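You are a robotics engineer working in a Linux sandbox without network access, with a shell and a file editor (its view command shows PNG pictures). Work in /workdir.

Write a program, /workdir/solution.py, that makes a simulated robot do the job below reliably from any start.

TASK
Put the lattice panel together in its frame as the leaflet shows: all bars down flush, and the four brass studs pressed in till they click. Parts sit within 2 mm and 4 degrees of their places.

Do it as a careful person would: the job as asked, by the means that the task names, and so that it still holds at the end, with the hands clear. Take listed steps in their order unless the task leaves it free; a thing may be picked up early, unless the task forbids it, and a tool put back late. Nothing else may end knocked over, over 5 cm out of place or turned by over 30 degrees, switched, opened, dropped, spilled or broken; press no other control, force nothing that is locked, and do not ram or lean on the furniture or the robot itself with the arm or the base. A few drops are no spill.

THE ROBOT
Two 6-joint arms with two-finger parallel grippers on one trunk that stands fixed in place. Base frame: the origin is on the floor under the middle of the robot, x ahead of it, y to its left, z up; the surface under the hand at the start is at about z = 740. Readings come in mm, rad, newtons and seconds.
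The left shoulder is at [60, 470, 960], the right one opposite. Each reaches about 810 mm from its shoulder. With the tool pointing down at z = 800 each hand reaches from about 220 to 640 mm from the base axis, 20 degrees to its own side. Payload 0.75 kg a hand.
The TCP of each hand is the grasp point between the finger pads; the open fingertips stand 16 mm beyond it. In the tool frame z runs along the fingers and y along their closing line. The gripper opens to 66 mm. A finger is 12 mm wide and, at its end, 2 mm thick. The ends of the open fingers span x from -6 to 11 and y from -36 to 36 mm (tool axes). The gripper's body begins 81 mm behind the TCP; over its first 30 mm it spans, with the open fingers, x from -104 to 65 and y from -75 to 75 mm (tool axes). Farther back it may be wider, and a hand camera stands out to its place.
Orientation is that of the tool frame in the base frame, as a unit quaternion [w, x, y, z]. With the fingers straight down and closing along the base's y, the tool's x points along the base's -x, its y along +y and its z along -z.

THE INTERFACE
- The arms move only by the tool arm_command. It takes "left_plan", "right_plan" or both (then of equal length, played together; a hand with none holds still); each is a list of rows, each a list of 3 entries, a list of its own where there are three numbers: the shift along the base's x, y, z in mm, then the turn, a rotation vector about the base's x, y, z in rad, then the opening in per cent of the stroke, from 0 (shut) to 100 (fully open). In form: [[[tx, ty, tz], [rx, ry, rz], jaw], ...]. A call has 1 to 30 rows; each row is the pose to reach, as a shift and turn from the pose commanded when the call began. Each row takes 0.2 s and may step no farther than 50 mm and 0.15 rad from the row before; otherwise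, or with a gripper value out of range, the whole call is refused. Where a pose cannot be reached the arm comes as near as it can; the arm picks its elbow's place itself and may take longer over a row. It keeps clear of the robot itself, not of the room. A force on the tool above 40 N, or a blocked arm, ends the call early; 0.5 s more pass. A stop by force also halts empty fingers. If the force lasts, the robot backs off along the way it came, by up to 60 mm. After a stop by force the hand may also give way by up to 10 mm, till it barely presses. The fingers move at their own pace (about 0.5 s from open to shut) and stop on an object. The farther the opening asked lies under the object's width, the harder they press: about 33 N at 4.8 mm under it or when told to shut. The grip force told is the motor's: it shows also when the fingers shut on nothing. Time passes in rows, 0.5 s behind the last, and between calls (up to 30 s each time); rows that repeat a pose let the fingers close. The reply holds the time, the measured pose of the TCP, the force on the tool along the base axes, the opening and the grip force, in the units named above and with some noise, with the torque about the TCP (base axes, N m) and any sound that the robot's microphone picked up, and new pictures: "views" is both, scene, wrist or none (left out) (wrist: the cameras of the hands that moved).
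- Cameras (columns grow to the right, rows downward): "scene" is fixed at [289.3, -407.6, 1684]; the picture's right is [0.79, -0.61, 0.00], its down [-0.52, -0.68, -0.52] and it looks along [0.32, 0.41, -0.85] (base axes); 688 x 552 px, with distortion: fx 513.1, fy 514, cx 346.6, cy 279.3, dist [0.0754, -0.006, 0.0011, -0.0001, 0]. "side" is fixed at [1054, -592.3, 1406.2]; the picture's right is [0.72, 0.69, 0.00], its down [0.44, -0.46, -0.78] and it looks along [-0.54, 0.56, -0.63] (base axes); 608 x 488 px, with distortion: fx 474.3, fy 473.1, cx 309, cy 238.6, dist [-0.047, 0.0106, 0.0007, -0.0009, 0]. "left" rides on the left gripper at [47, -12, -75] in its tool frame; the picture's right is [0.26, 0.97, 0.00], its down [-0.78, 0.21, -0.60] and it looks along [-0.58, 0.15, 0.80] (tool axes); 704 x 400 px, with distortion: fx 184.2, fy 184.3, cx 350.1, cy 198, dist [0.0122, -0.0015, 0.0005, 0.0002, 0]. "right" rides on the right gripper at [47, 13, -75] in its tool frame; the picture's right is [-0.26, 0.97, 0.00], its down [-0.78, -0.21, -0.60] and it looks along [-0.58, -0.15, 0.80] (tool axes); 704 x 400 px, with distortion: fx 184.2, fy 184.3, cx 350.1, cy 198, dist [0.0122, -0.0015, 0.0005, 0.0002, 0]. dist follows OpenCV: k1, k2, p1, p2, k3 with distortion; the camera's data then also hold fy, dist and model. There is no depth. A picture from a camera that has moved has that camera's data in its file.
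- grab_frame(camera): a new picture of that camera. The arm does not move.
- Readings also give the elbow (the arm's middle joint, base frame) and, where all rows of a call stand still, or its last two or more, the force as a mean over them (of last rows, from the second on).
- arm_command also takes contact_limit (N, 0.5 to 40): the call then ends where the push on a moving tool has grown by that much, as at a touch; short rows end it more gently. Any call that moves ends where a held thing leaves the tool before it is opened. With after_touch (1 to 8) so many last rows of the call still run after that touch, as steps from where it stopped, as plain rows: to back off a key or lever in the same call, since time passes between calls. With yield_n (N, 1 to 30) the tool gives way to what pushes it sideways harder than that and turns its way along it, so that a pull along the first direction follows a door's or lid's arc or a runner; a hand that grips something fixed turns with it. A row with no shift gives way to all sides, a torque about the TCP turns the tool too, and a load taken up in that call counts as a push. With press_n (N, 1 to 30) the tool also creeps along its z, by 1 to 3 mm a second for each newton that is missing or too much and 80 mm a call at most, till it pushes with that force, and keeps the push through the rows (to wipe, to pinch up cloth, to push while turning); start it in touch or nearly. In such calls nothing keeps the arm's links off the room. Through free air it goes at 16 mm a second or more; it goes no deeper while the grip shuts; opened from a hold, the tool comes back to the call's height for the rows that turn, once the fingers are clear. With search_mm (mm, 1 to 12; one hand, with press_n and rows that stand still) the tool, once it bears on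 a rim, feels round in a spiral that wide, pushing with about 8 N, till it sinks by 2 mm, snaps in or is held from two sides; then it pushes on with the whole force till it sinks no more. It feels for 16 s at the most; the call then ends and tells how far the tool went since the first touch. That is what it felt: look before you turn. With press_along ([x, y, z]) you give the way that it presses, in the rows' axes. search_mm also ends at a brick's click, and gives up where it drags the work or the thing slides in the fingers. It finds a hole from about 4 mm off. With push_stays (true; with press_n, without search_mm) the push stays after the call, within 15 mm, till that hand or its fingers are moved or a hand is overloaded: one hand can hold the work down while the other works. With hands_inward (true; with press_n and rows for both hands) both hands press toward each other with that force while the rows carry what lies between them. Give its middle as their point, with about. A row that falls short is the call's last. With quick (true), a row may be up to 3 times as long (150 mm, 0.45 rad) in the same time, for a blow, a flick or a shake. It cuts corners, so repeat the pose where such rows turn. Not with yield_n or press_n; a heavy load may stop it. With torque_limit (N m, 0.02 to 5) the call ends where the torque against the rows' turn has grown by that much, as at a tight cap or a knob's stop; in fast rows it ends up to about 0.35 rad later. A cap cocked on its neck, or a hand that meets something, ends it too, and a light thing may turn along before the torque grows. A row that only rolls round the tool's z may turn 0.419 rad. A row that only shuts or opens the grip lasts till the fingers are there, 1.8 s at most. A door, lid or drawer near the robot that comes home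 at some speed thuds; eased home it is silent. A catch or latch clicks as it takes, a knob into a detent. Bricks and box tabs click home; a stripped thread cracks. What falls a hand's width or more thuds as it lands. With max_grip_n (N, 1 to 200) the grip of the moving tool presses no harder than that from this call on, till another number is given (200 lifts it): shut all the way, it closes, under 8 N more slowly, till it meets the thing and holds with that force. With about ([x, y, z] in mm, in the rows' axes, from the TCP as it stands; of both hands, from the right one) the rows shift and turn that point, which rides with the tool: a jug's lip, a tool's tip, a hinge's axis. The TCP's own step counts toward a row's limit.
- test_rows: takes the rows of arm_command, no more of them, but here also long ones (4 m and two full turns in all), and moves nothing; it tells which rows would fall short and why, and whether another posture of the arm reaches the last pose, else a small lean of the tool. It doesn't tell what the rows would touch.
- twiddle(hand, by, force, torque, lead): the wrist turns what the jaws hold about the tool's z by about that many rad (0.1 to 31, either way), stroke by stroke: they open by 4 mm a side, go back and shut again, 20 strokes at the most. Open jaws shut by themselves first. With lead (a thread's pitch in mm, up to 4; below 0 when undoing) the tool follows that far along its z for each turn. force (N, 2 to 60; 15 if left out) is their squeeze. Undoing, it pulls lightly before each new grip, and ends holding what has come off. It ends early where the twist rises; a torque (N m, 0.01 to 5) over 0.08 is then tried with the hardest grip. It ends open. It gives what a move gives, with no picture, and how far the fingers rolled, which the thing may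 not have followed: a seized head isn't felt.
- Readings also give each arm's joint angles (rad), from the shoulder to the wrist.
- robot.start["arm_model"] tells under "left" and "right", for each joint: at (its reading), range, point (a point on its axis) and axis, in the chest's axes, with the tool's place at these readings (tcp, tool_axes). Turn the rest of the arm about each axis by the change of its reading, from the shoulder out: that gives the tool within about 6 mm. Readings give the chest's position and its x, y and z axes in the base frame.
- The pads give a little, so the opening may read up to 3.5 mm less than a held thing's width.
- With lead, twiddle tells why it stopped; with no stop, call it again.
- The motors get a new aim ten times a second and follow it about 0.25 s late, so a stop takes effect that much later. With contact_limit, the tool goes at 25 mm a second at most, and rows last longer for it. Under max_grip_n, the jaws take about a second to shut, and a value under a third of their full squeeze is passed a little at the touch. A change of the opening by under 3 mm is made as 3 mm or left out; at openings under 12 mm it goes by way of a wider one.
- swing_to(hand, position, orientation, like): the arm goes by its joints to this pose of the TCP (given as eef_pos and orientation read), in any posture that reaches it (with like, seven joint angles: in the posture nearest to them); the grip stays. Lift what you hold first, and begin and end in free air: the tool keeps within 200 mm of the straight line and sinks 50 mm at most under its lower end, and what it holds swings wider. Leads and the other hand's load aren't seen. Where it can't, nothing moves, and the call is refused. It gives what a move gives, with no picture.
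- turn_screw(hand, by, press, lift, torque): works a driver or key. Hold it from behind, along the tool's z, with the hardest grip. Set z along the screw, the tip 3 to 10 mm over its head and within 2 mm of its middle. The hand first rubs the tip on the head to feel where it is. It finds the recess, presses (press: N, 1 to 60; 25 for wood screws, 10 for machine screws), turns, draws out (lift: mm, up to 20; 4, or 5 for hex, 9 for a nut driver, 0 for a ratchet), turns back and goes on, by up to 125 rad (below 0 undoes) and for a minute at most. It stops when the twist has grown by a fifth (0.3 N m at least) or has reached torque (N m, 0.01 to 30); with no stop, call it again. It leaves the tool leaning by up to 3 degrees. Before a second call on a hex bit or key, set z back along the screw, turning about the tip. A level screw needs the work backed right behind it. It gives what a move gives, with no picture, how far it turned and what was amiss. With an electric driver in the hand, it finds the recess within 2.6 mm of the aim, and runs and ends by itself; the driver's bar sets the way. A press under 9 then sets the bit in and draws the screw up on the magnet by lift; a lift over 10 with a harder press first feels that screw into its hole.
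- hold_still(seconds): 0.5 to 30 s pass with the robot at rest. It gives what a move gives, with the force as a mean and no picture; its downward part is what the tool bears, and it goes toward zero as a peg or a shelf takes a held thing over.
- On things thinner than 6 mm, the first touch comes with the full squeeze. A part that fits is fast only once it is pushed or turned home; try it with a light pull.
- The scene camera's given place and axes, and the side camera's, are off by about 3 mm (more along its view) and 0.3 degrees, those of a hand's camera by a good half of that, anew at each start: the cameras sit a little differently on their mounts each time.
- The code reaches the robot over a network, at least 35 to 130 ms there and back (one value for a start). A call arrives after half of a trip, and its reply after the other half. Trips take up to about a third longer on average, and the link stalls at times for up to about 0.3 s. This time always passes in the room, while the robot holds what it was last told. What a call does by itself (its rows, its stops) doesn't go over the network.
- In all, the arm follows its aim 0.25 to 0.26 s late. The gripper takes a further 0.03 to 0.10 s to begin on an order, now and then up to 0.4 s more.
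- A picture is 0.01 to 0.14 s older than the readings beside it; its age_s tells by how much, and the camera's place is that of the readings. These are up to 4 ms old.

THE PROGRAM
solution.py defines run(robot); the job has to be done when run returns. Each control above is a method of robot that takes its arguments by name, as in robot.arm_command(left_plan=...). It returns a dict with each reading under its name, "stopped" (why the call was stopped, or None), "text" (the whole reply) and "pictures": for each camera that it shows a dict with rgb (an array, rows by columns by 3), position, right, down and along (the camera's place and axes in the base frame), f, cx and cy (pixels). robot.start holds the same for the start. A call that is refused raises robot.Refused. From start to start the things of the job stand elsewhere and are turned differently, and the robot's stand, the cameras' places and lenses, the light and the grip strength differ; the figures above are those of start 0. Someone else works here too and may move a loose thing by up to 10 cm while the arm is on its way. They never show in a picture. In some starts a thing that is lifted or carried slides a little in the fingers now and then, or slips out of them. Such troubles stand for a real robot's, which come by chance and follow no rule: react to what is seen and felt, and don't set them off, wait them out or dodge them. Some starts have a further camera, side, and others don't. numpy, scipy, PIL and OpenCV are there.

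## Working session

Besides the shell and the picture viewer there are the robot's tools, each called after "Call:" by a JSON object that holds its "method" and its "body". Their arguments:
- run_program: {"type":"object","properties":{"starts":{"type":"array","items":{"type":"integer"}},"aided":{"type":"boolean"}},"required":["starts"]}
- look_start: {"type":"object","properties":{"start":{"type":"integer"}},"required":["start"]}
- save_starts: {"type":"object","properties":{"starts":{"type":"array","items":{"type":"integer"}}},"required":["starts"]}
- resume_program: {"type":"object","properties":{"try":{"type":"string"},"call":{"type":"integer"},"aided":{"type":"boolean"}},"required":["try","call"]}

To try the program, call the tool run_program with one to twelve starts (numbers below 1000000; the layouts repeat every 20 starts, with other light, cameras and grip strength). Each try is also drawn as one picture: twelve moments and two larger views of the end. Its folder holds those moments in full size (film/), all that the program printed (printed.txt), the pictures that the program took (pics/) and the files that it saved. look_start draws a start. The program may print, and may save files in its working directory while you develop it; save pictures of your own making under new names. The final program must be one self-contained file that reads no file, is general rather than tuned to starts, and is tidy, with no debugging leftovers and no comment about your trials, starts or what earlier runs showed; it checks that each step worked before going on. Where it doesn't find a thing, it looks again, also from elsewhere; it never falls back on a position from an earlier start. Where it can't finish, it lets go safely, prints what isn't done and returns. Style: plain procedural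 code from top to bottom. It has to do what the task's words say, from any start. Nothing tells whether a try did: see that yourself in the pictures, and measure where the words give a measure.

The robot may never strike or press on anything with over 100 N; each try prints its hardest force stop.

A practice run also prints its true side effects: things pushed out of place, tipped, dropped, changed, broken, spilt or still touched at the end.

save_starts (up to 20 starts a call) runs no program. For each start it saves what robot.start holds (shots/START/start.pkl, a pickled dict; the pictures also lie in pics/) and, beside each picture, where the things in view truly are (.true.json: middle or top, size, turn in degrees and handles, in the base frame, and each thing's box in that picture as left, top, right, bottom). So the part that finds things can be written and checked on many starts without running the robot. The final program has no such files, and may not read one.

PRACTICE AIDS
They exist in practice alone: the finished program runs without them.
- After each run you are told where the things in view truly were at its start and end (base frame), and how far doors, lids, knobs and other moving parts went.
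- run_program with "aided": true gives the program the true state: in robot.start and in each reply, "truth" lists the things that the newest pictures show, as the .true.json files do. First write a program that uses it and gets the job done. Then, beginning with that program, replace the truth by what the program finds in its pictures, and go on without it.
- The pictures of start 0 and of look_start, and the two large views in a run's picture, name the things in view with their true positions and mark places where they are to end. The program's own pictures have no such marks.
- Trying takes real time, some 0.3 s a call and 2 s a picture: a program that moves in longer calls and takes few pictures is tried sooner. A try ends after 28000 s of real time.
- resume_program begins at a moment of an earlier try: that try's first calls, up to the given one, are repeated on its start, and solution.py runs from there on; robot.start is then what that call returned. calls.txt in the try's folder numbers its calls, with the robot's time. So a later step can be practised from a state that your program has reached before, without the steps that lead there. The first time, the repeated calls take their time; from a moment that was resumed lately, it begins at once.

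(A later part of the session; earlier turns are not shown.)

```bash
cd /workdir; cat src/30_arms.py src/40_look.py
```

```text
# ---------------------------------------------------------------- the arms

STROKE = 66.0
TOUCH = np.zeros(3)             # the force of a move that may end against something
TIP = 17.0                      # from the TCP to the fingertips
FRICTION = np.array([5.0, 16.0, 8.5, 3.0, 2.5, 5.0]) * 1e-3    # how far an aim must lead its joint to move it
SAG = np.array([0.0, 4.6, 2.8, 8.0, 7.0, 0.0]) * 1e-5         # rad for each mm of lever
STIFFNESS = np.array([43.0, 265.0, 227.0, 10.4, 37.0, 10.4]) * 1e3     # N mm for each rad

# Likely errors of the readings: of each joint, then (shift and turn) of the shoulder's place, of the
# camera on its mount, and what is left over at one spot. An arm's "errors" are learnt from its pictures.
ERROR_SIZES = np.r_[0.02, 0.012, 0.015, 0.05, 0.015, 0.05, 10.0, 10.0, 4.0, np.repeat([0.006, 2.0, 0.004, 0.5, 0.0025], 3)]


def arm_of(robot, hand):
    model, chest = robot.start["arm_model"][hand], np.array(robot.start["chest position"])
    used = np.flatnonzero(np.any(model["axis"], axis=1))
    axes = np.array(model["axis"])[used]
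    arm = {"robot": robot, "hand": hand, "used": used,
           "at": np.array(model["at"])[used], "range": np.array(model["range"])[used],
           "axes": axes / np.linalg.norm(axes, axis=1)[:, None], "points": np.array(model["point"])[used] + chest,
           "tool": pose_of(model["tcp"] + chest, Rotation.from_matrix(np.transpose(model["tool_axes"])).as_matrix()),
           "good looks": 0, "clicks": 0, "opening": STROKE, "lag": np.zeros(6), "errors": np.zeros(24), "doubt": np.diag(ERROR_SIZES ** 2)}
    arm["forearm"] = length(arm["tool"][:3, 3] - arm["points"][4])
    take_reading(arm, robot.start)
    arm["mount"] = inverse(arm["read"]) @ camera_of(robot.start["pictures"][hand])["pose"]
    return arm


def forward(arm, joints):
    """The tool's pose by the arm's model, and each joint's axis and place."""
    pose, axes, places = np.eye(4), np.zeros((6, 3)), np.zeros((6, 3))
    for i, spin in enumerate(turn(arm["axes"] * (joints - arm["at"])[:, None])):
        point = arm["points"][i]
        axes[i], places[i] = pose[:3, :3] @ arm["axes"][i], apply(pose, point)
        pose = pose @ pose_of(point - spin @ point, spin)
    return pose @ arm["tool"], axes, places


def jacobian_of(arm, joints):
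    pose, axes, places = forward(arm, joints)
    return pose, np.vstack([np.cross(axes, pose[:3, 3] - places).T, axes.T])


def carried(offset):
    """Turns a nudge about one point into the same nudge about a point that lies offset from it."""
    matrix = np.eye(6)
    matrix[:3, 3:] = np.cross(np.eye(3), offset).T
    return matrix


def drift(arm, pose):
    return carried(pose[:3, 3] - arm["points"][1]) @ arm["errors"][6:12] + arm["errors"][18:]


def tool_pose(arm, joints=None):
    """Where the tool truly is at these readings (or at the latest)."""
    pose = forward(arm, (arm["joints"] if joints is None else joints) + arm["errors"][:6])[0]
    return nudged(pose, drift(arm, pose))


def solve(arm, goal):
    """The readings at which the tool is truly at the goal, elbow up; None if it is out of reach."""
    pose = nudged(goal, -drift(arm, goal))
    shoulder, elbow, wrist = arm["points"][[1, 2, 4]]
    upper, lower = length(elbow - shoulder), length(wrist - elbow)
    ray = pose[:3, 3] - pose[:3, 2] * arm["forearm"] - shoulder
    if not 200 < length(ray) < upper + lower - 2:
        return None
    joints = arm["at"].copy()
    for sign, span in ((-1, wrist - shoulder), (1, ray)):
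        reach = length(span)
        rise = np.arcsin(span[2] / reach) + np.arccos((upper ** 2 + reach ** 2 - lower ** 2) / (2 * upper * reach))
        bend = np.arccos((reach ** 2 - upper ** 2 - lower ** 2) / (2 * upper * lower))
        joints[:3] += sign * np.array([np.arctan2(span[1], span[0]) * arm["axes"][0, 2], -rise, bend])
    joints[3:] = 0
    rest = forward(arm, joints)[0][:3, :3].T @ pose[:3, :3]
    joints[3:] = np.arctan2(rest[1, 2], rest[0, 2]), np.arccos(rest[2, 2].clip(-1, 1)), np.arctan2(rest[2, 1], -rest[2, 0])
    joints[[3, 5]] *= arm["axes"][0, 2]
    reached, jacobian = jacobian_of(arm, joints)
    joints += np.linalg.solve(jacobian.T @ jacobian + 1e-4 * np.eye(6), jacobian.T @ difference(pose, reached)) - arm["errors"][:6]
    inside = np.all((joints > arm["range"][:, 0] + 0.04) & (joints < arm["range"][:, 1] - 0.04))
    return joints if inside else None


def sag(arm, joints):
    """How far each joint comes to rest beyond its aim."""
    pose, axes, places = forward(arm, joints)
    weight_at = 0.75 * places[4] + 0.25 * pose[:3, 3]
    return -SAG * np.cross(axes, weight_at - places)[:, 2] + arm["lag"]


def effort(arm, joints, force):
    """How far the aims must lie beyond the joints for the fingertips to push with this force."""
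    pose, axes, places = forward(arm, joints)
    return np.cross(axes, apply(pose, UP * TIP) - places) @ force / STIFFNESS


def take_reading(arm, reply):
    w, x, y, z = reply[arm["hand"] + "_orientation"]
    arm["read"] = pose_of(reply[arm["hand"] + "_eef_pos"], Rotation.from_quat([x, y, z, w]).as_matrix())
    joints = np.array(reply[arm["hand"] + "_joint angles"])[arm["used"]]
    pose, jacobian = jacobian_of(arm, joints)
    weights = np.array([3.0, 3.0, 3.0, 800.0, 800.0, 800.0])
    jacobian = jacobian * weights[:, None]
    arm["joints"] = joints + np.linalg.solve(jacobian.T @ jacobian + 1e6 * np.eye(6), jacobian.T @ (weights * difference(arm["read"], pose)))
    arm["gap"], arm["force"] = reply[arm["hand"] + "_opening"], np.array(reply[arm["hand"] + "_contact_force"])


def take_control(arm):
    """Give the arm an aim that is known, where it stands: rows are told from the last aim."""
    arm["aim"] = arm["joints"] - sag(arm, arm["joints"])
    pose, like = forward(arm, arm["aim"])[0], np.zeros(7)
    like[arm["used"]] = arm["aim"]
    x, y, z, w = Rotation.from_matrix(pose[:3, :3]).as_quat()
    with suppress(arm["robot"].Refused):
        take_reading(arm, arm["robot"].swing_to(hand=arm["hand"], position=pose[:3, 3].tolist(), orientation=[w, x, y, z], like=like.tolist()))


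def rows_between(arm, start, goal, speed):
    """Joint angles on the way from start to goal, no more than one row's step apart."""
    marks = [forward(arm, start + (goal - start) * share)[0] for share in (0, 0.5, 1)]
    step = 2 * np.max([np.abs(difference(a, b)) for a, b in zip(marks, marks[1:])], axis=0)
    count = int(np.ceil(max(length(step[:3]) / speed, length(step[3:]) / (0.003 * max(speed, 36)), 0.01)))
    return list(start + (goal - start) * np.arange(1, count + 1)[:, None] / count)


def send(arm, aims, opening=None):
    """Play joint aims, one a row. Tells whether they were played to the end."""
    aims = sum((rows_between(arm, a, b, 47) for a, b in zip([arm["aim"]] + aims, aims)), [])
    arm["opening"] = arm["opening"] if opening is None else opening
    for first in range(0, len(aims), 30):
        start, part = forward(arm, arm["aim"])[0], aims[first:first + 30]
        steps = [difference(forward(arm, aim)[0], start) for aim in part]
        rows = [[step[:3].tolist(), step[3:].tolist(), 100 * arm["opening"] / STROKE] for step in steps]
        try:
            reply = arm["robot"].arm_command(**{arm["hand"] + "_plan": rows})
        except arm["robot"].Refused:
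            return False
        take_reading(arm, reply)
        arm["aim"] = part[-1].copy()
        arm["clicks"] += any(word in str(reply.get("heard")) for word in ("snap", "click"))
        if reply["stopped"]:
            take_control(arm)
            return False
    return True


def drive(arm, path, speed=36.0, opening=None, force=None):
    """Take the joints along a path, leading each by its friction, and end with that lead taken off.

    A force is given where something may be touched. Moves in free air teach the arm its lag.
    """
    aims, here, lead = [], arm["joints"], np.zeros(6)
    push = 0 if force is None else effort(arm, path[-1], force)
    for goal in path:
        lead = (lead + 4 * (goal - here)).clip(-FRICTION, FRICTION)
        aims += [joints - sag(arm, joints) + lead + push for joints in rows_between(arm, here, goal, speed)]
        here = goal
    played = send(arm, aims + [aims[-1], here - sag(arm, here) + push], opening)
    if played and force is None:
        arm["lag"] += 0.15 * (arm["joints"] - here).clip(-0.01, 0.01)
    return played


def path_between(arm, start, goal):
    """Joint angles that take the wrist along a straight line while the tool turns evenly; None if there are none."""
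    wrists = [pose[:3, 3] - pose[:3, 2] * arm["forearm"] for pose in (start, goal)]
    spin = difference(goal, start)[3:]
    count = int(np.ceil(max(length(wrists[1] - wrists[0]) / 70, length(spin) / 0.22, 0.01)))
    path = []
    for share in np.arange(1, count + 1) / count:
        axes = turn(spin * share) @ start[:3, :3]
        path.append(solve(arm, pose_of(wrists[0] + (wrists[1] - wrists[0]) * share + axes[:, 2] * arm["forearm"], axes)))
        if path[-1] is None:
            return None
    return path


def path_through(arm, goals):
    path = [arm["joints"]]
    for start, goal in zip([tool_pose(arm)] + goals, goals):
        leg = path_between(arm, start, goal)
        if leg is None:
            return None
        path += leg
    return path[1:] if np.abs(np.diff(path, axis=0)).max() < 1.2 else None


def move(arm, *goals, **options):
    path = path_through(arm, list(goals))
    return path is not None and drive(arm, path, **options)


def settle(arm, goal, place, limits, reach=0.0, **options):
    """Bring the tool to its goal, till the points reach away from place along its x are within limits along its axes."""
    ends, joints = apply(place, [[reach, 0, 0], [-reach, 0, 0]]), solve(arm, goal)
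    for tries_left in range(5, -1, -1):
        miss = (apply(tool_pose(arm) @ inverse(goal), ends) - ends) @ place[:3, :3]
        if np.all(np.abs(miss) < limits) or joints is None or not tries_left:
            return np.all(np.abs(miss) < 2 * np.array(limits))
        drive(arm, [joints], **options)


def grip(arm, opening):
    return send(arm, [arm["aim"]] * 2, opening)


# ---------------------------------------------------------------- looking

def spread_in(axes, sizes):
    return (np.kron(np.eye(2), axes) * sizes)[:, np.flatnonzero(sizes)]


def spread_of(thing):
    """The ways in which a thing may lie off its believed pose."""
    if thing["state"] == "held":
        lever = -thing["pose"][:3, :3] @ thing["hold"]["pads"]
        return carried(lever) @ spread_in(tool_pose(thing["arm"])[:3, :3], (2, 0.3, 2, 0.003, 0.02, 0.003))
    sizes = {"fixed": (0, 0, 0, 0, 0, 0), "loose": (3, 3, 0, 0, 0, 0.015), "home": (0.4, 0.4, 0, 0, 0, 0.002)}
    return spread_in(turn(UP * yaw_of(thing["pose"])), sizes[thing["state"]])


def squared(grip, hold):
    """A thing's pose in the tool's axes, once the pads have centred it and turned it flat to themselves."""
    across, pads = grip[:3, :3] @ hold["across"], apply(grip, hold["pads"]) * [1, 0, 1]
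    spin = np.cross(across, [0, np.sign(across[1]), 0])
    axes = turn(spin * np.arcsin(length(spin)) / (length(spin) + 1e-12)) @ grip[:3, :3]
    return pose_of(pads - axes @ hold["pads"], axes)


def look(arm, things):
    """Take a picture with the arm's camera; learn from it where the arm and the things in view are."""
    camera = camera_of(arm["robot"].grab_frame(camera=arm["hand"])["pictures"][arm["hand"]])
    errors, doubt = arm["errors"], arm["doubt"]
    errors[18:], doubt[18:], doubt[:, 18:] = 0, 0, 0
    doubt[18:, 18:] = np.diag(ERROR_SIZES[18:] ** 2)
    tool = tool_pose(arm)
    camera["pose"] = expected = tool @ nudged(arm["mount"], errors[12:18])
    hide_fingers(camera, tool, arm["gap"])
    at_camera = carried(expected[:3, 3] - tool[:3, 3])
    effect = np.hstack([at_camera @ jacobian_of(arm, arm["joints"] + errors[:6])[1], carried(expected[:3, 3] - arm["points"][1]),
                        np.kron(np.eye(2), tool[:3, :3]), at_camera])
    prior = effect @ doubt @ effect.T
    spread = np.linalg.cholesky(prior)
    for thing in things:
        thing["held"] = thing["state"] == "held"
        if thing["held"]:
            thing["pose"] = tool @ squared(thing["grip"], thing["hold"])
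        thing.update(spread=spread_of(thing), seen=0, match=0.0)
    best = None
    for step in ([np.zeros(6)] if np.trace(prior[3:, 3:]) < 0.012 ** 2 else best_steps(camera, things, camera, spread)):
        trial = dict(camera, pose=nudged(expected, step)), [dict(thing) for thing in things]
        fit(*trial, spread, (10, 7, 5, 3, 2, 2))
        best = trial if best is None or trial[0]["match"] > best[0]["match"] else best
        if best[0]["match"] > 0.6:
            break
    camera, found = best
    if camera["match"] > 0.45:
        gain = doubt @ effect.T @ np.linalg.inv(prior)
        errors += gain @ difference(camera["pose"], expected)
        doubt += gain @ (camera["doubt"] - prior) @ gain.T
        arm["good looks"] += 1
    else:
        camera["pose"] = expected
    for thing, now in zip(things, found):
        thing.update(seen=now["seen"], match=now["match"])
        if camera["match"] > 0.45 and now["seen"] > 15 and now["match"] > 0.45:
            thing["pose"] = now["pose"]
            if thing["held"]:
                thing["grip"] = inverse(tool_pose(arm)) @ now["pose"]
    return camera


def refit(camera, things, thing, guesses, spread, reaches=(7, 5, 3, 2, 2)):
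    """A copy of the thing, fitted to the picture from the best of the guessed poses."""
    backdrop = [dict(other, backdrop=True, spread=np.zeros((6, 0)), held=False) for other in things if other is not thing]
    trials = [dict(thing, pose=guess, spread=spread, unsure=False, held=False) for guess in guesses]
    for trial in trials:
        fit(dict(camera), [trial] + backdrop, np.zeros((6, 0)), reaches)
    return max(trials, key=lambda trial: trial["match"] * trial["seen"] / (trial["seen"] + 20))


def make_sure(camera, things, part):
    """Search round a part's believed pose if the picture did not bear that out. Tells whether it is seen."""
    if part["match"] < 0.5 or camera["match"] <= 0.45:
        spread, alone = 2.5 * spread_of(part), [dict(thing, backdrop=thing is not part) for thing in things]
        steps = best_steps(camera, alone, next(thing for thing in alone if not thing["backdrop"]), spread)
        found = refit(camera, things, part, [nudged(part["pose"], step) for step in steps], spread)
        if found["seen"] > 15 and found["match"] > max(0.5, part["match"] + 0.15):
            part.update(pose=found["pose"], seen=found["seen"], match=found["match"])
            if part["held"]:
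                part["grip"] = inverse(tool_pose(part["arm"])) @ found["pose"]
    return part["seen"] > 15 and part["match"] > 0.45
```

```bash
cd /workdir; cat src/50_plan.py src/55_find.py
```

```text
# ---------------------------------------------------------------- planning

HALF_LENGTH = {"long": INNER[0] + TENON, "short": INNER[1] + TENON, "stud": 0.0}
HOVER = 55.0                    # how high a part is carried over its place
RELEASE = 3.0                   # how high over its seat a part is let go


def hand_pose(tip, heading, lean, roll=0.0):
    """The tool with its fingertips at tip; they point down, ahead by lean and to the left by roll."""
    axes = turn(UP * heading) @ turn(X * roll) @ turn(-Y * lean) @ np.diag([-1.0, 1.0, -1.0])
    return pose_of(tip - TIP * axes[:, 2], axes)


def hand_points(opening):
    """Points along the fingers and round the gripper's body, in the tool's axes."""
    share = (np.linspace(0, 1, 18) ** 1.6)[:, None, None]
    finger = (FINGER[0][:4] * (1 - share) + FINGER[0][4:] * share).reshape(-1, 3) + [0, opening / 2, 0]
    return np.vstack([finger, finger * [1, -1, 1], block((-104, -20, 65), (-75, 0, 75), (-81,)), block((60,), (-25, 25), (-66,))])


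def outline_points(kind):
    shape = SHAPES[kind]
    low, high = shape["low"].min(0), shape["high"].max(0)
    return block(np.linspace(low[0], high[0], 2 + int(high[0] / 6)), (low[1], high[1]), (low[2], high[2]))


def axis_points(part, beyond=0):
    half = HALF_LENGTH[part["kind"]] + beyond
    return apply(part["pose"], np.linspace(-X, X, 1 + int(half)) * half)


def clearance(points, things):
    """The least distance from the points to any of the things."""
    least = 50.0
    for thing in things:
        shape, local = SHAPES[thing["kind"]], apply(inverse(thing["pose"]), points)
        local = local[np.all((local > shape["low"].min(0) - least) & (local < shape["high"].max(0) + least), axis=1), None]
        if len(local):
            least = min(least, np.linalg.norm(np.maximum(shape["low"] - local, local - shape["high"]).clip(0), axis=2).min())
    return least


def side_holds(rolls, depth, costs):
    """Holds across a bar at one of its teeth, which cost more or less from the near end to the far one.

    A rolled hand tips the bar over to itself as it shuts.
    """
    holds = []
    for k, heading, lean, roll in product(range(-2, 3), (0, np.pi), np.radians(range(0, 41, 5)), np.radians(rolls)):
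        ahead, c, s = np.cos(heading), np.cos(roll), abs(np.sin(roll))
        middle = X * (PITCH * k + ahead * (2.4 + 10 * np.sin(lean)))
        tip, opening = middle + UP * (HEIGHT / 2 - depth + 7 * np.sin(lean)), 25.0
        take = pose = hand_pose(tip, heading, lean)
        if roll:
            side = Y * ahead * np.sign(roll)
            normal = side * c + UP * s
            lower = middle - side * (WIDTH / 2 + 2) + UP * (HEIGHT / 2 - depth + 2 * s + 7 * np.sin(lean) * c)
            opening = WIDTH / 2 * c + HEIGHT / 2 * s + 3 - lower @ normal
            take = hand_pose(lower + normal * opening / 2, heading, lean, roll)
            pose = hand_pose(tip + UP * 10 * s, heading, lean)
        holds.append({"take": take, "pose": pose, "opening": opening, "width": WIDTH, "across": Y, "pads": X * PITCH * k,
                      "cost": costs[2 + round(k * ahead)] + ((lean - 0.3) / 0.3) ** 2 + (roll / 0.25) ** 2 + 2 * bool(roll)})
    return holds


def tooth_holds():
    """Holds along a long bar, with a finger in the notch on either side of a tooth."""
    holds = []
    for k, heading, lean in product(range(-2, 3), (np.pi / 2, -np.pi / 2), np.radians(range(10, 41, 5))):
        pose = hand_pose(X * PITCH * k + Y * np.sin(heading) * (1 + 7 * np.cos(lean)) + UP * (1.5 + 7 * np.sin(lean)), heading, lean)
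        holds.append({"take": pose, "pose": pose, "opening": PITCH - NOTCH + 6, "width": PITCH - NOTCH, "across": X,
                      "pads": X * PITCH * k + UP * 6, "cost": 3 + 0.4 * k * k + ((lean - 0.3) / 0.3) ** 2})
    return holds


def head_holds():
    """Holds on the head of an upright stud."""
    holds = []
    for heading, lean in product(np.radians(range(0, 360, 20)), np.radians(range(0, 46, 5))):
        ahead, across = turn(UP * heading).T[:2]
        pose = hand_pose(7 * np.cos(lean) * ahead + UP * (2 + 7 * np.sin(lean)), heading, lean)
        holds.append({"take": pose, "pose": pose, "opening": 2 * HEAD_RADIUS + 9, "width": 2 * HEAD_RADIUS, "across": across,
                      "pads": UP * 6, "cost": ((lean - 0.3) / 0.3) ** 2})
    return holds


HOLDS = {"long": side_holds([0], 21, (1, 0.3, 0, 1.3, 3)) + tooth_holds(), "short": side_holds([0], 17, (0, 3, 3, 4, 5)), "stud": head_holds()}
ROUGH_HOLDS = {kind: side_holds([-35, -25, -15, 0, 15, 25, 35], 21, (1, 0.3, 0, 1.3, 3)) * (kind != "stud") for kind in HOLDS}


def strain(arm, tool, things, opening):
    """What it costs to work at this pose of the tool: little when it is well in reach and clear of the things."""
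    shoulder = arm["points"][1] + arm["errors"][6:9]
    stretch = max(length(tool[:3, 3] + UP * rise - tool[:3, 2] * arm["forearm"] - shoulder) for rise in (0, HOVER))
    joints = solve(arm, tool) if stretch < 592 else None
    if joints is None or joints[4] < 0.3 or abs(joints[5]) > 2.6:
        return np.inf
    points = apply(tool, hand_points(opening))
    room = min(clearance(points, things), 5 * (points[:, 2].min() - TABLE_Z))
    return np.inf if room < 0.5 else (max(0, stretch - 567) / 7) ** 2 + max(0, 5 - room) + 6 * max(0, 0.6 - joints[4]) + 0.1 * joints[5] ** 2


def best_carry(arms, things, part, places, holds):
    """The cheapest way for one hand to take the part to one of the places: (cost, arm, hold, place)."""
    others = [thing for thing in things if thing is not part]
    best = (np.inf, None, None, None)
    for hold, arm in product(sorted(holds, key=lambda hold: hold["cost"]), arms):
        if hold["cost"] < best[0]:
            cost = hold["cost"] + strain(arm, part["pose"] @ hold["take"], others, hold["opening"])
            for extra, place in places:
                if cost + extra < best[0]:
                    total = cost + extra + strain(arm, raised(place, RELEASE) @ hold["pose"], others, hold["width"] + 7)
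                    best = (total, arm, hold, place) if total < best[0] else best
    return best


def turned_ways(kind, place, cost=0.0):
    """All the ways round that a part may lie at a place, each with a cost."""
    return [(cost, place @ flat_pose(0, 0, 0, yaw)) for yaw in np.radians(range(0, 360, 15 if kind == "stud" else 180))]


def holes_of(frame):
    return [frame @ pose_of(corner) for corner in block(*[(half, -half) for half in INNER + RAIL / 2], (HEIGHT / 2,))]


def relay_places(things, part):
    """Free places to set a part down on its way: a stud in a hole, a bar between the robot and the frame."""
    frame, others = things[0]["pose"], [thing for thing in things if thing is not part]
    if part["kind"] == "stud":
        return [hole for hole in holes_of(frame) if clearance(apply(hole, [UP * HEAD_HEIGHT / 2]), others[1:]) > 5]
    places = [frame @ flat_pose(x, -INNER[1] - RAIL - gap, 0, 0) for gap in (55, 90, 125, 160) for x in (0, 50, -50, 100)]
    return [place for place in places if clearance(apply(place, outline_points(part["kind"])), others) > 22][:4]


def plan_carry(arms, things, part, slot):
    """The next carry on a part's way to its slot, straight there or to a relay: (cost, arm, hold, place, last)."""
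    kind, others = part["kind"], [thing for thing in things if thing is not part]
    best = best_carry(arms, things, part, turned_ways(kind, slot), HOLDS[kind]) + (True,)
    if best[0] > 9:
        onward = []
        for place in relay_places(things, part):
            cost = best_carry(arms, others, {"pose": place}, turned_ways(kind, slot), HOLDS[kind])[0]
            onward += turned_ways(kind, place, 6 + cost)
        relay = best_carry(arms, things, part, onward, HOLDS[kind] + ROUGH_HOLDS[kind]) + (False,)
        best = relay if relay[0] < best[0] else best
    return best


def withdrawn(arm, tool, rise, back):
    toward = (arm["points"][1] - tool[:3, 3]) * [1, 0.5, 0]
    return pose_of(tool[:3, 3] + UP * rise + toward * back / length(toward), tool[:3, :3])


def oversteps(things, points):
    """How far points lie too low over the parts, too near the robot's trunk, and too near the leaflet."""
    x, y, z = apply(inverse(things[0]["pose"]), points).T if things else np.zeros((3, 1))
    leaflet = y - INNER[1] - RAIL - 20 - 0.35 * z - 2 * (np.abs(x) - 290).clip(0)
    return np.array([TABLE_Z + HOVER - 10 - points[:, 2].min(), 130 - points[:, 0].min(), leaflet.max()])


def travel(arm, things, goal, opening=None):
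    """Go to a pose over the table by a way on which the hand and its load stay clear. Tells whether it got there."""
    load = [apply(thing["grip"], outline_points(thing["kind"])) for thing in things if thing["state"] == "held"]
    points = np.vstack([hand_points(STROKE)] + load)
    too_low = oversteps(things, apply(tool_pose(arm), points))[0]
    if too_low > 2:
        move(arm, raised(tool_pose(arm), too_low + 8), speed=15)
    start = tool_pose(arm)
    allowed = np.max([oversteps(things, apply(pose, points)) for pose in (start, goal)], axis=0).clip(0) + 3
    for rise, back in ((0, 0), (0, 50), (25, 15), (25, 80), (55, 40), (55, 130), (90, 90), (90, 200), (150, 150)):
        vias = [solve(arm, withdrawn(arm, pose, rise, back)) for pose in (start, goal)] if rise or back else []
        path = [joints for joints in vias if joints is not None] + [solve(arm, goal)]
        if path[-1] is not None:
            way = np.vstack([np.linspace(a, b, 14) for a, b in zip([arm["joints"]] + path, path)])
            if all(np.all(oversteps(things, apply(tool_pose(arm, joints), points)) < allowed) for joints in way):
                return drive(arm, path, opening=opening)
    return False


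def park(arm, things):
    """Fold the arm away to its own side."""
    shoulder = arm["points"][1]
    rest = hand_pose([shoulder[0] + 190, 0.95 * shoulder[1], TABLE_Z + 170], 0.0, 0.0)
    return length(difference(tool_pose(arm), rest)[:3]) < 40 or travel(arm, things, rest)


# ---------------------------------------------------------------- finding things

CELL = 2.0
AREA = np.dstack(np.meshgrid(np.arange(170, 900, CELL), np.arange(-600, 640, CELL)))    # the table within reach
COUNTS = {"long": len(LONG_PLACES), "short": len(SHORT_PLACES), "stud": len(HOLDER_PLACES)}
TOP_TONES = {"frame": (-0.2, 0.48), "long": (0.15, 0.7), "short": (0.55, 0.38)}
ON_TABLE = spread_in(np.eye(3), (3, 3, 0, 0, 0, 0.03))


def resting(kind, quarters=0):
    """The pose of a part that lies on the table, rolled over by so many quarter turns."""
    pose = pose_of([0, 0, 0], turn(X * quarters * np.pi / 2))
    return raised(pose, TABLE_Z - apply(pose, SHAPES[kind]["points"])[:, 2].min())


def likeness(camera, kind, level):
    """For each cell of the area: how much the picture shows the colour of this kind at that level."""
    pixels = project(camera, apply(inverse(camera["pose"]), np.dstack([AREA, np.full(AREA.shape[:2], level)])))
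    rgb = sample(camera["image"], pixels)
    if kind == "stud":
        like = (((rgb[..., 1] - rgb[..., 2]) / (rgb[..., 1] + rgb[..., 2] + 0.2) - 0.12) / 0.15).clip(0, 1)
    else:
        like = np.exp(-0.5 * (((tone(rgb) - TOP_TONES[kind]) / 0.22) ** 2).sum(2))
    return (like * in_view(camera, pixels)).astype(np.float32)


def top_view(kind, poses):
    """The level of some parts' tops, and weights that count for these tops and against a band round them."""
    reach = int(max(np.abs(apply(pose, SHAPES[kind]["points"])[:, :2]).sum(1).max() for pose in poses) / CELL) + 5
    cells, depth = CELL * np.arange(-reach, reach + 1), 12 if kind == "stud" else 2
    far = cast(UP * (TABLE_Z + 1e4), block(cells, cells, (-1e4,)), [{"kind": kind, "pose": pose} for pose in poses])[0]
    heights = 1e4 * (1 - far).reshape(len(cells), -1).T
    top = (heights > heights.max() - depth).astype(np.float32)
    band = cv2.dilate(top, np.ones((7, 7), np.uint8)) - top
    return TABLE_Z + heights.max() - depth / 3, top / top.sum() - band / band.sum()


def sightings(camera, kind, poses, count):
    """Shifts and turns on the table that bring these parts to where the picture looks most like them: (score, pose)."""
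    level, weights = top_view(kind, poses)
    like, middle = likeness(camera, kind, level), (len(weights) - 1) / 2
    best, yaws = np.zeros_like(like), np.zeros_like(like)
    for yaw in np.arange(0, 180 if abs(poses[0][2, 2]) > 0.9 else 360, 2.5):
        turned = cv2.warpAffine(weights, cv2.getRotationMatrix2D((middle, middle), -yaw, 1), weights.shape)
        score = cv2.filter2D(like, -1, turned, borderType=cv2.BORDER_CONSTANT)
        yaws[score > best], best = yaw, np.maximum(best, score)
    peaks = np.argwhere((best > 0.25) & (best == cv2.dilate(best, np.ones((9, 9), np.uint8))))
    peaks = sorted(map(tuple, peaks), key=lambda peak: -best[peak])[:count]
    return [(best[peak], flat_pose(*AREA[peak], 0, np.radians(yaws[peak]))) for peak in peaks]


def missing(things, kind):
    return COUNTS[kind] - sum(thing["kind"] == kind for thing in things)


def find_frame(camera, things):
    """Put the frame first among the things, its y pointing away from the robot."""
    for _, place in sightings(camera, "frame", [resting("frame")], 3):
        pose = place @ resting("frame") @ flat_pose(0, 0, 0, np.pi * (place[0, 1] < 0))
        frame = refit(camera, [], {"kind": "frame", "state": "fixed"}, [pose], ON_TABLE)
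        if frame["match"] > 0.45:
            return things.append(frame)


def find_holder(camera, things):
    """Find the holder by the row of studs that stand in it."""
    top = pose_of(UP * (TABLE_Z + HOLDER_HEIGHT))
    row = [top @ pose_of(X * x) for x in HOLDER_PLACES]
    for score, place in sightings(camera, "stud", row, 1):
        guesses = [nudged(place @ top, np.r_[shift, 0, 0, 0]) for shift in block((-7, 0, 7), (-7, 0, 7), (0,))]
        holder = refit(camera, things, {"kind": "holder", "state": "loose"}, guesses, ON_TABLE, (3, 2, 2))
        if score > 0.45 and holder["match"] > 0.45:
            things += [holder] + [{"kind": "stud", "state": "loose", "pose": holder["pose"] @ pose_of(X * x)} for x in HOLDER_PLACES]


def find_bars(camera, things, kind, quarters):
    """Add the bars that lie on the table and are not known yet."""
    rests = [resting(kind, quarter) for quarter in quarters]
    seen = [(score, place @ rest) for rest in rests for score, place in sightings(camera, kind, [rest], 14)]
    for score, pose in sorted(seen, key=lambda sighting: -sighting[0]):
        if missing(things, kind) and clearance(axis_points({"kind": kind, "pose": pose}), things) > 2:
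            bar = refit(camera, things, {"kind": kind, "state": "loose"}, [pose], ON_TABLE, (3, 2, 2))
            if bar["match"] > 0.55 and bar["seen"] > 25:
                things.append(bar)


def find_all(camera, things):
    """Add whatever the picture shows of the things that are not known yet."""
    if not things:
        find_frame(camera, things)
    if things and not any(thing["kind"] == "holder" for thing in things):
        find_holder(camera, things)
    for quarters, kind in product(([0], [1, 2]), ("short", "long")):
        if things and missing(things, kind):
            find_bars(camera, things, kind, quarters)


def viewpoints(arm, things):
    """Poses of the tool from which its camera overlooks the frame and the table on its own side."""
    side, middle = np.sign(arm["points"][1][1]), things[0]["pose"][:3, 3] if things else [560, 0, TABLE_Z]
    views = ((-120, 110, 130, -30, 10), (-60, 100, 75, -90, 25), (-60, 220, 75, -10, 25), (-150, 330, 170, 0, 10), (-300, 130, 170, -20, 0))
    return [hand_pose(np.add(middle, [x, side * y, z]), side * np.radians(heading), np.radians(lean)) for x, y, z, heading, lean in views]


def make_way(arms, things, busy=None):
    return all([park(arm, things) for arm in arms if arm is not busy])


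def displaced(camera, things, thing, beyond=0):
    """Whether the picture shows bare table along the top of a loose bar, or wood beyond its ends."""
    if thing["kind"] not in ("long", "short") or thing["state"] != "loose":
        return False
    eye, points = camera["pose"][:3, 3], axis_points(thing, beyond) + UP * (WIDTH / 2 + 3 * abs(thing["pose"][2, 2]))
    pixels = project(camera, apply(inverse(camera["pose"]), points))
    rgb = sample(camera["image"], pixels[None])[0]
    brightness, redness = tone(rgb).T
    bare = (np.abs(brightness) < 0.35) & (redness < 0.15) & np.all(rgb < camera["glare"], axis=1)
    wrong = np.where(cast(eye, points - eye, things)[1] < 0, (redness > 0.3) & (beyond > 0), bare)
    return np.sum(wrong & in_view(camera, pixels)) > 6


def survey(arms, things):
    """Check the things in the fixed camera's picture and find those that are not known, if need be with
    the hands' cameras. An arm that has not yet learnt its errors looks round as well."""
    make_way(arms, things)
    camera = camera_of(arms[0]["robot"].grab_frame(camera="scene")["pictures"]["scene"])
    things[:] = [thing for thing in things if not displaced(camera, things, thing)]
    find_all(camera, things)
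    for arm in arms:
        for view in viewpoints(arm, things):
            wanted = arm["good looks"] < 3 or any(missing(things, kind) for kind in COUNTS)
            if wanted and make_way(arms, things, arm) and travel(arm, things, view, STROKE / 2):
                find_all(look(arm, things), things)
```

```bash
cd /workdir; cat src/60_bars.py src/70_studs.py src/80_main.py
```

```text
# ---------------------------------------------------------------- taking and setting down

def lift(arm):
    move(arm, raised(tool_pose(arm), 22), speed=12)
    move(arm, raised(tool_pose(arm), HOVER - 22), speed=20)


def holding(arm, part):
    return abs(arm["gap"] - part["hold"]["width"] + 0.9) < 2.5


def forget(things, part):
    things[:] = [thing for thing in things if thing is not part]


def take(arm, things, part, hold):
    """Pick the part up. Tells whether it is now in the hand.

    A bar that seems to have been moved is left alone, once, for the fixed camera to see where it is.
    """
    if not travel(arm, things, raised(part["pose"] @ hold["take"], HOVER), hold["opening"]):
        return False
    believed, camera = part["pose"], look(arm, things)
    if not make_sure(camera, things, part):
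        forget(things, part)
        return False
    shifted = part["kind"] != "stud" and length(difference(part["pose"], believed)[:3]) > 7
    part["doubted"] = not part.get("doubted") and (shifted or displaced(camera, things, part, 40))
    if part["doubted"]:
        return False
    place, goal = part["pose"], part["pose"] @ hold["take"]
    above = raised(goal @ pose_of(-8 * UP), 16)
    move(arm, above, speed=25)
    settle(arm, above, place, (3, 1.2, 3))
    move(arm, goal, speed=15)
    settle(arm, goal, place, (1.2, 1.0, 1.2))
    grip(arm, 0)
    part.update(arm=arm, hold=hold, grip=inverse(hold["pose"]) @ inverse(tool_pose(arm)) @ goal)
    if holding(arm, part):
        part["state"] = "held"
    else:
        grip(arm, hold["opening"])
    lift(arm)
    return part["state"] == "held" and holding(arm, part)


def carry(arm, things, part, place):
    """Bring the held part over the place and see how it sits in the fingers."""
    in_hand = inverse(part["grip"])
    if not (travel(arm, things, raised(place, HOVER) @ in_hand) and holding(arm, part)):
        return False
    move(arm, raised(place, 38) @ in_hand, speed=16)
    make_sure(look(arm, things), things, part)
    return holding(arm, part)


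def let_go(arm, part, pose):
    """Open the hand a little and draw it straight up."""
    grip(arm, part["hold"]["width"] + 7)
    part.update(state="loose", pose=pose)
    lift(arm)
    return True


def put_down(arm, part, place):
    """Set the held bar on the table."""
    in_hand = inverse(part["grip"])
    move(arm, raised(place, 12) @ in_hand, speed=20)
    settle(arm, raised(place, 12) @ in_hand, place, (4, 4, 3), HALF_LENGTH[part["kind"]])
    return move(arm, raised(place, -1) @ in_hand, speed=6, force=TOUCH) and holding(arm, part) and let_go(arm, part, place)


# ---------------------------------------------------------------- the bars

# Heights in a dip: of the leading end at first and once it is in, and of the trailing end meanwhile.
DIPS = {"long": (19, 2, 25), "short": (25, 6, 42)}


def slanted(slot, half, heights, shift=0.0):
    """A bar over its slot with its two ends (at -half and at half) at these heights, shifted along itself."""
    return slot @ pose_of([shift, 0, np.mean(heights)], turn(Y * np.arcsin((heights[0] - heights[1]) / (2 * half))))


def end_offsets(bar, slot):
    """How far aside of its seat and how high over it the two ends of a bar are."""
    return apply(inverse(slot) @ bar["pose"], np.array([-X, X]) * HALF_LENGTH[bar["kind"]])[:, 1:].T


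def rocked(arm, tool, pivot, angle):
    """The tool turned by the wrist alone, so that a point in its axes stays where it is."""
    wrist = -UP * arm["forearm"]
    return tool @ pose_of(wrist, turn((pivot - wrist) * angle / length(pivot - wrist))) @ pose_of(-wrist)


def dip(arm, bar, slot, sway):
    """Wiggle one end of the bar into its pocket, slide it against the pocket's back and wiggle the other end in.

    A long bar goes in with the end far from the fingers first; a short one with the near end, so that
    the crossings guide the rest of it one after the other.
    """
    half, far = HALF_LENGTH[bar["kind"]], 1 if bar["hold"]["pads"][0] + 20 * bar["hold"]["pose"][0, 0] < 0 else -1
    end, (first, low, high) = far if bar["kind"] == "long" else -far, DIPS[bar["kind"]]
    leading, trailing = apply(bar["grip"], np.array([X, -X]) * end * half)
    stairs = list(zip(np.linspace(16, 7, 8), sway * np.array([0, 1, -1, 1, -1, 1, -1, 0])))
    push = 2.5 * end * slot[:3, 0]

    def goal(heights, shift):
        return slanted(slot, half, heights[::-end], end * shift) @ inverse(bar["grip"])

    move(arm, goal((first, high + 3), -4), speed=12)
    settle(arm, goal((first, high + 3), -4), slot, (1.5, 1.2, 2.5), half)
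    way = [rocked(arm, goal((height, high), -4), trailing, angle) for height, angle in stairs]
    move(arm, *way, goal((low, high), -4), speed=2.4, force=TOUCH)
    move(arm, goal((low, high), 0), speed=2, force=push)
    shift = np.clip(end * (inverse(slot) @ tool_pose(arm) @ bar["grip"])[0, 3], -2, 2)
    way = [rocked(arm, goal((low + 1, height), shift), leading, angle) for height, angle in stairs]
    move(arm, *way, goal((1, 2), shift), speed=2.4, force=push)
    move(arm, goal((0, 0), shift), speed=2, force=TOUCH)


def pivoted(arm, part, angle):
    """The held part's pose if it has turned between the pads."""
    pads = apply(part["grip"], part["hold"]["pads"])
    return tool_pose(arm) @ pose_of(pads, turn(Y * angle)) @ pose_of(-pads) @ part["grip"]


def check_grip(arm, things, part):
    """See how the held part sits in the fingers after a touch that may have turned it."""
    camera = look(arm, things)
    found = refit(camera, things, part, [pivoted(arm, part, angle) for angle in (0, -0.03, 0.03, -0.065, 0.065)], spread_of(part))
    if found["match"] > 0.4:
        part.update(pose=found["pose"], grip=inverse(tool_pose(arm)) @ found["pose"])


def seat_bar(arm, things, bar, slot):
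    """Lower the held bar into its slot. Tells whether both ends have entered; if not, the bar is lifted clear again."""
    for sway in (0.018, -0.024, 0.028):
        dip(arm, bar, slot, sway)
        check_grip(arm, things, bar)
        asides, heights = end_offsets(bar, slot)
        if holding(arm, bar) and np.all((heights < 8) | (heights < HEIGHT / 2 - 0.7) & (np.abs(asides) < CHAMFER)):
            return True
        move(arm, raised(tool_pose(arm), 24), speed=12)
        if not holding(arm, bar) or length(difference(bar["grip"], inverse(bar["hold"]["pose"]))[3:]) > 0.1:
            break
    return False


def inspect(arms, things, bar, slot):
    """Look from the side at a bar that lies in or on its slot: the heights of its ends; None if no hand sees it there."""
    half = HALF_LENGTH[bar["kind"]]
    guesses = [slanted(slot, half, heights) for heights in product((0, HEIGHT / 2), repeat=2)]
    for arm in sorted(arms, key=lambda arm: length(difference(tool_pose(arm), slot)[:3])):
        heading = -np.sign(arm["points"][1][1]) * np.radians(50)
        view = hand_pose(slot[:3, 3] + turn(UP * heading) @ [-80, 0, 105], heading, np.radians(35))
        if make_way(arms, things, arm) and travel(arm, things, view):
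            found = refit(look(arm, things), things, bar, guesses, spread_in(slot[:3, :3], (0.5, 0.3, 2, 0, 0.015, 0.002)))
            if found["match"] > 0.45:
                bar["pose"] = found["pose"]
                return end_offsets(bar, slot)[1]
    return None


# ---------------------------------------------------------------- the studs

def seat_stud(arm, things, stud, hole):
    """Lower the held stud till its pin is in the hole. Tells whether it went in; if not, it is lifted clear again."""
    for aside in np.array([0 * X, 0 * X, X, Y, -X, -Y]) * 0.8:
        over, entered, down = (hole @ pose_of(aside + UP * height) @ inverse(stud["grip"]) for height in (PIN_LENGTH + 4, 7, RELEASE))
        move(arm, over, speed=12)
        settle(arm, over, raised(hole, 4), (0.8, 0.8, 2))
        move(arm, entered, speed=4, force=TOUCH)
        if (tool_pose(arm) @ stud["grip"])[2, 3] - hole[2, 3] < PIN_LENGTH - 3.5:
            move(arm, down, speed=4, force=TOUCH)
            if holding(arm, stud) and (tool_pose(arm) @ stud["grip"])[2, 3] - hole[2, 3] < 8:
                return True
        move(arm, raised(hole, 30) @ inverse(stud["grip"]), speed=8)
        if not holding(arm, stud):
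            break
        make_sure(look(arm, things), things, stud)
    return False


# ---------------------------------------------------------------- pressing home

def pressing_pose(arm, things, spot):
    """The best pose in which the shut fingertips touch the spot from above: (cost, pose)."""
    ray, best = spot - arm["points"][1], (np.inf, None)
    for lean in np.radians(range(10, 47, 4)):
        pose = hand_pose(spot, np.arctan2(ray[1], ray[0]), lean) @ pose_of(-7 * X)
        cost = strain(arm, raised(pose, 6), things, 0) + (lean / 0.3) ** 2
        best = (cost, pose) if cost < best[0] else best
    return best


def reach_over(arms, things, spots):
    """Bring shut fingertips over the first of the spots that a hand reaches: that arm, and its pose to touch the spot."""
    for spot in spots:
        _, goal, arm = min((pressing_pose(arm, things, spot) + (arm,) for arm in arms), key=lambda choice: choice[0])
        if goal is not None and make_way(arms, things, arm) and travel(arm, things, raised(goal, 40), 0):
            return arm, goal
    return None, None


def press(arm, goal, forces):
    """Touch down at the goal and push harder step by step, keeping the fingertips on the spot. Tells whether it clicked."""
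    clicks, spot = arm["clicks"], apply(goal, UP * TIP)
    move(arm, raised(goal, 4), speed=15)
    settle(arm, raised(goal, 4), pose_of(spot), (1, 1, 2))
    move(arm, raised(goal, -1), speed=3, force=TOUCH)
    joints, back = arm["joints"], np.zeros(3)
    for force in forces:
        push = effort(arm, joints, back - UP * force)
        played = send(arm, [joints - sag(arm, joints) + push + 0.7 * push.clip(-FRICTION, FRICTION)] * 3)
        slip = (apply(tool_pose(arm), UP * TIP) - spot) * [1, 1, 0]
        if arm["clicks"] > clicks or not played or length(slip) > 6:
            break
        back -= 0.8 * slip
    send(arm, [joints - sag(arm, joints)] * 2)
    lift(arm)
    return arm["clicks"] > clicks


def finish_bar(arms, things, bar, slot):
    """See that a bar in its slot is flush, and press its higher end down if it is not. Tells whether it is."""
    for presses in range(3):
        heights = inspect(arms, things, bar, slot)
        if heights is None:
            forget(things, bar)
            return False
        if heights.max() < (3 if presses else 1.8):
            return True
        if presses == 2 or heights.max() > HEIGHT / 2 + 3:
            return False
        way = np.sign(heights[1] - heights[0]) * PITCH * X
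        teeth_in = np.arange(HALF_LENGTH[bar["kind"]] // PITCH, -1, -1)
        arm, goal = reach_over(arms, things, apply(bar["pose"], np.outer(teeth_in, way) + UP * HEIGHT / 2))
        if arm:
            look(arm, things)
            press(arm, goal, (5, 10, 15))


def finish_stud(arms, things, stud, hole):
    """Press a stud that stands in its hole till it clicks. Tells whether it is home."""
    for presses in range(3):
        arm, goal = reach_over(arms, things, [apply(hole, UP * (PROUD + HEAD_HEIGHT))])
        if arm is None:
            return False
        guesses = [raised(hole, height) for height in (0, PROUD, 8)]
        found = refit(look(arm, things), things, stud, guesses, spread_in(np.eye(3), (0.3, 0.3, 2, 0, 0, 0)))
        if found["match"] < 0.45:
            forget(things, stud)
            return False
        height = found["pose"][2, 3] - hole[2, 3]
        if presses and height < 0.45 * PROUD or press(arm, raised(goal, max(height - PROUD, 0)), range(8, 41, 4)):
            return True
    return False


# ---------------------------------------------------------------- the job

def slots_of(things):
    """The places to fill, in order.

    Short bars start in the middle, and a second round sees that they are all still flush. The studs go
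    first to the holes that are far from them.
    """
    frame, studs = things[0]["pose"], [thing["pose"][:3, 3] for thing in things if thing["kind"] == "stud"] or [np.zeros(3)]
    slots = [("long", frame @ flat_pose(0, y, 0, 0)) for y in LONG_PLACES]
    slots += [("short", frame @ flat_pose(x, 0, 0, np.pi / 2)) for x in SHORT_PLACES[[3, 2, 1, 0, 4, 5, 5, 4, 3, 2, 1, 0]]]
    return slots + [("stud", hole) for hole in sorted(holes_of(frame), key=lambda hole: -length(hole[:3, 3] - studs[-1] * [0, 1, 1]))]


def lower_into(arm, things, part, place, last):
    """Set the held part down at the place and let go. Tells whether it got there."""
    if not carry(arm, things, part, place):
        return False
    if part["kind"] == "stud":
        return seat_stud(arm, things, part, place) and let_go(arm, part, raised(place, PROUD))
    if last:
        return seat_bar(arm, things, part, place) and let_go(arm, part, place)
    return put_down(arm, part, place)


def set_aside(arm, things, part, origin):
    """Free the hand of a part that could not be placed: at a relay, where it came from, or straight down."""
    others = [thing for thing in things if thing is not part]
    places = [way for place in relay_places(things, part) + [origin] for _, way in turned_ways(part["kind"], place)]
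    places.sort(key=lambda place: strain(arm, raised(place, RELEASE) @ inverse(part["grip"]), others, part["hold"]["width"] + 7))
    for place in places[:3]:
        if holding(arm, part) and lower_into(arm, things, part, place, False):
            return
    if holding(arm, part):
        points = apply(tool_pose(arm) @ part["grip"], outline_points(part["kind"]))
        drop = next(d for d in range(1000) if points[:, 2].min() - d < TABLE_Z or clearance(points - UP * d, others) < 1)
        move(arm, raised(tool_pose(arm), -drop), speed=8)
    let_go(arm, part, tool_pose(arm) @ part["grip"])
    forget(things, part)


def bring(arms, things, kind, slot):
    """Take a loose part one carry nearer to the slot. One that lies in the way, on the frame, goes first."""
    parts = [thing for thing in things if thing["kind"] == kind and thing["state"] == "loose"]
    in_the_way = [part for part in parts if kind != "stud" and clearance(axis_points(part), things[:1]) < HEIGHT]
    plans = [plan_carry(arms, things, part, slot) + (part,) for part in in_the_way or parts]
    _, arm, hold, place, last, part = min(plans + [(1e3, None, None, None, None, None)], key=lambda plan: plan[0])
    if arm is not None and make_way(arms, things, arm):
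        origin = part["pose"]
        if not (take(arm, things, part, hold) and lower_into(arm, things, part, place, last)):
            hold["cost"] += 0.5
        if part["state"] == "held":
            set_aside(arm, things, part, origin)


def finish(arms, things, kind, slot):
    """If a part lies in the slot, see that it is home there. Tells whether it is."""
    for part in things:
        offset = inverse(slot) @ part["pose"]
        if part["kind"] == kind and length(offset[:2, 3]) < 5 and offset[2, 2] > 0.95 and (kind == "stud" or abs(offset[0, 0]) > 0.99):
            part["state"] = "loose"
            if (finish_stud if kind == "stud" else finish_bar)(arms, things, part, slot):
                part.update(state="home", pose=slot)
            return part["state"] == "home"
    return False


def fill(arms, things, kind, slot):
    """Bring a part of this kind home in the slot, carry by carry. Tells whether that was done."""
    for _ in range(10):
        if finish(arms, things, kind, slot):
            return True
        survey(arms, things)
        bring(arms, things, kind, slot)
    return finish(arms, things, kind, slot)


def run(robot):
    arms, things = [arm_of(robot, hand) for hand in HANDS], []
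    for arm in arms:
        take_control(arm)
    survey(arms, things)
    done = bool(things) and all(fill(arms, things, kind, slot) for kind, slot in slots_of(things))
    make_way(arms, things)
    if done:
        print("Done: all bars are flush and the four studs have clicked.")
    else:
        home = [thing["kind"] for thing in things if thing["state"] == "home"]
        left = [COUNTS[kind] - home.count(kind) for kind in ("long", "short", "stud")]
        print("Not done: {} long bars, {} short bars and {} studs are not home.".format(*left))
```

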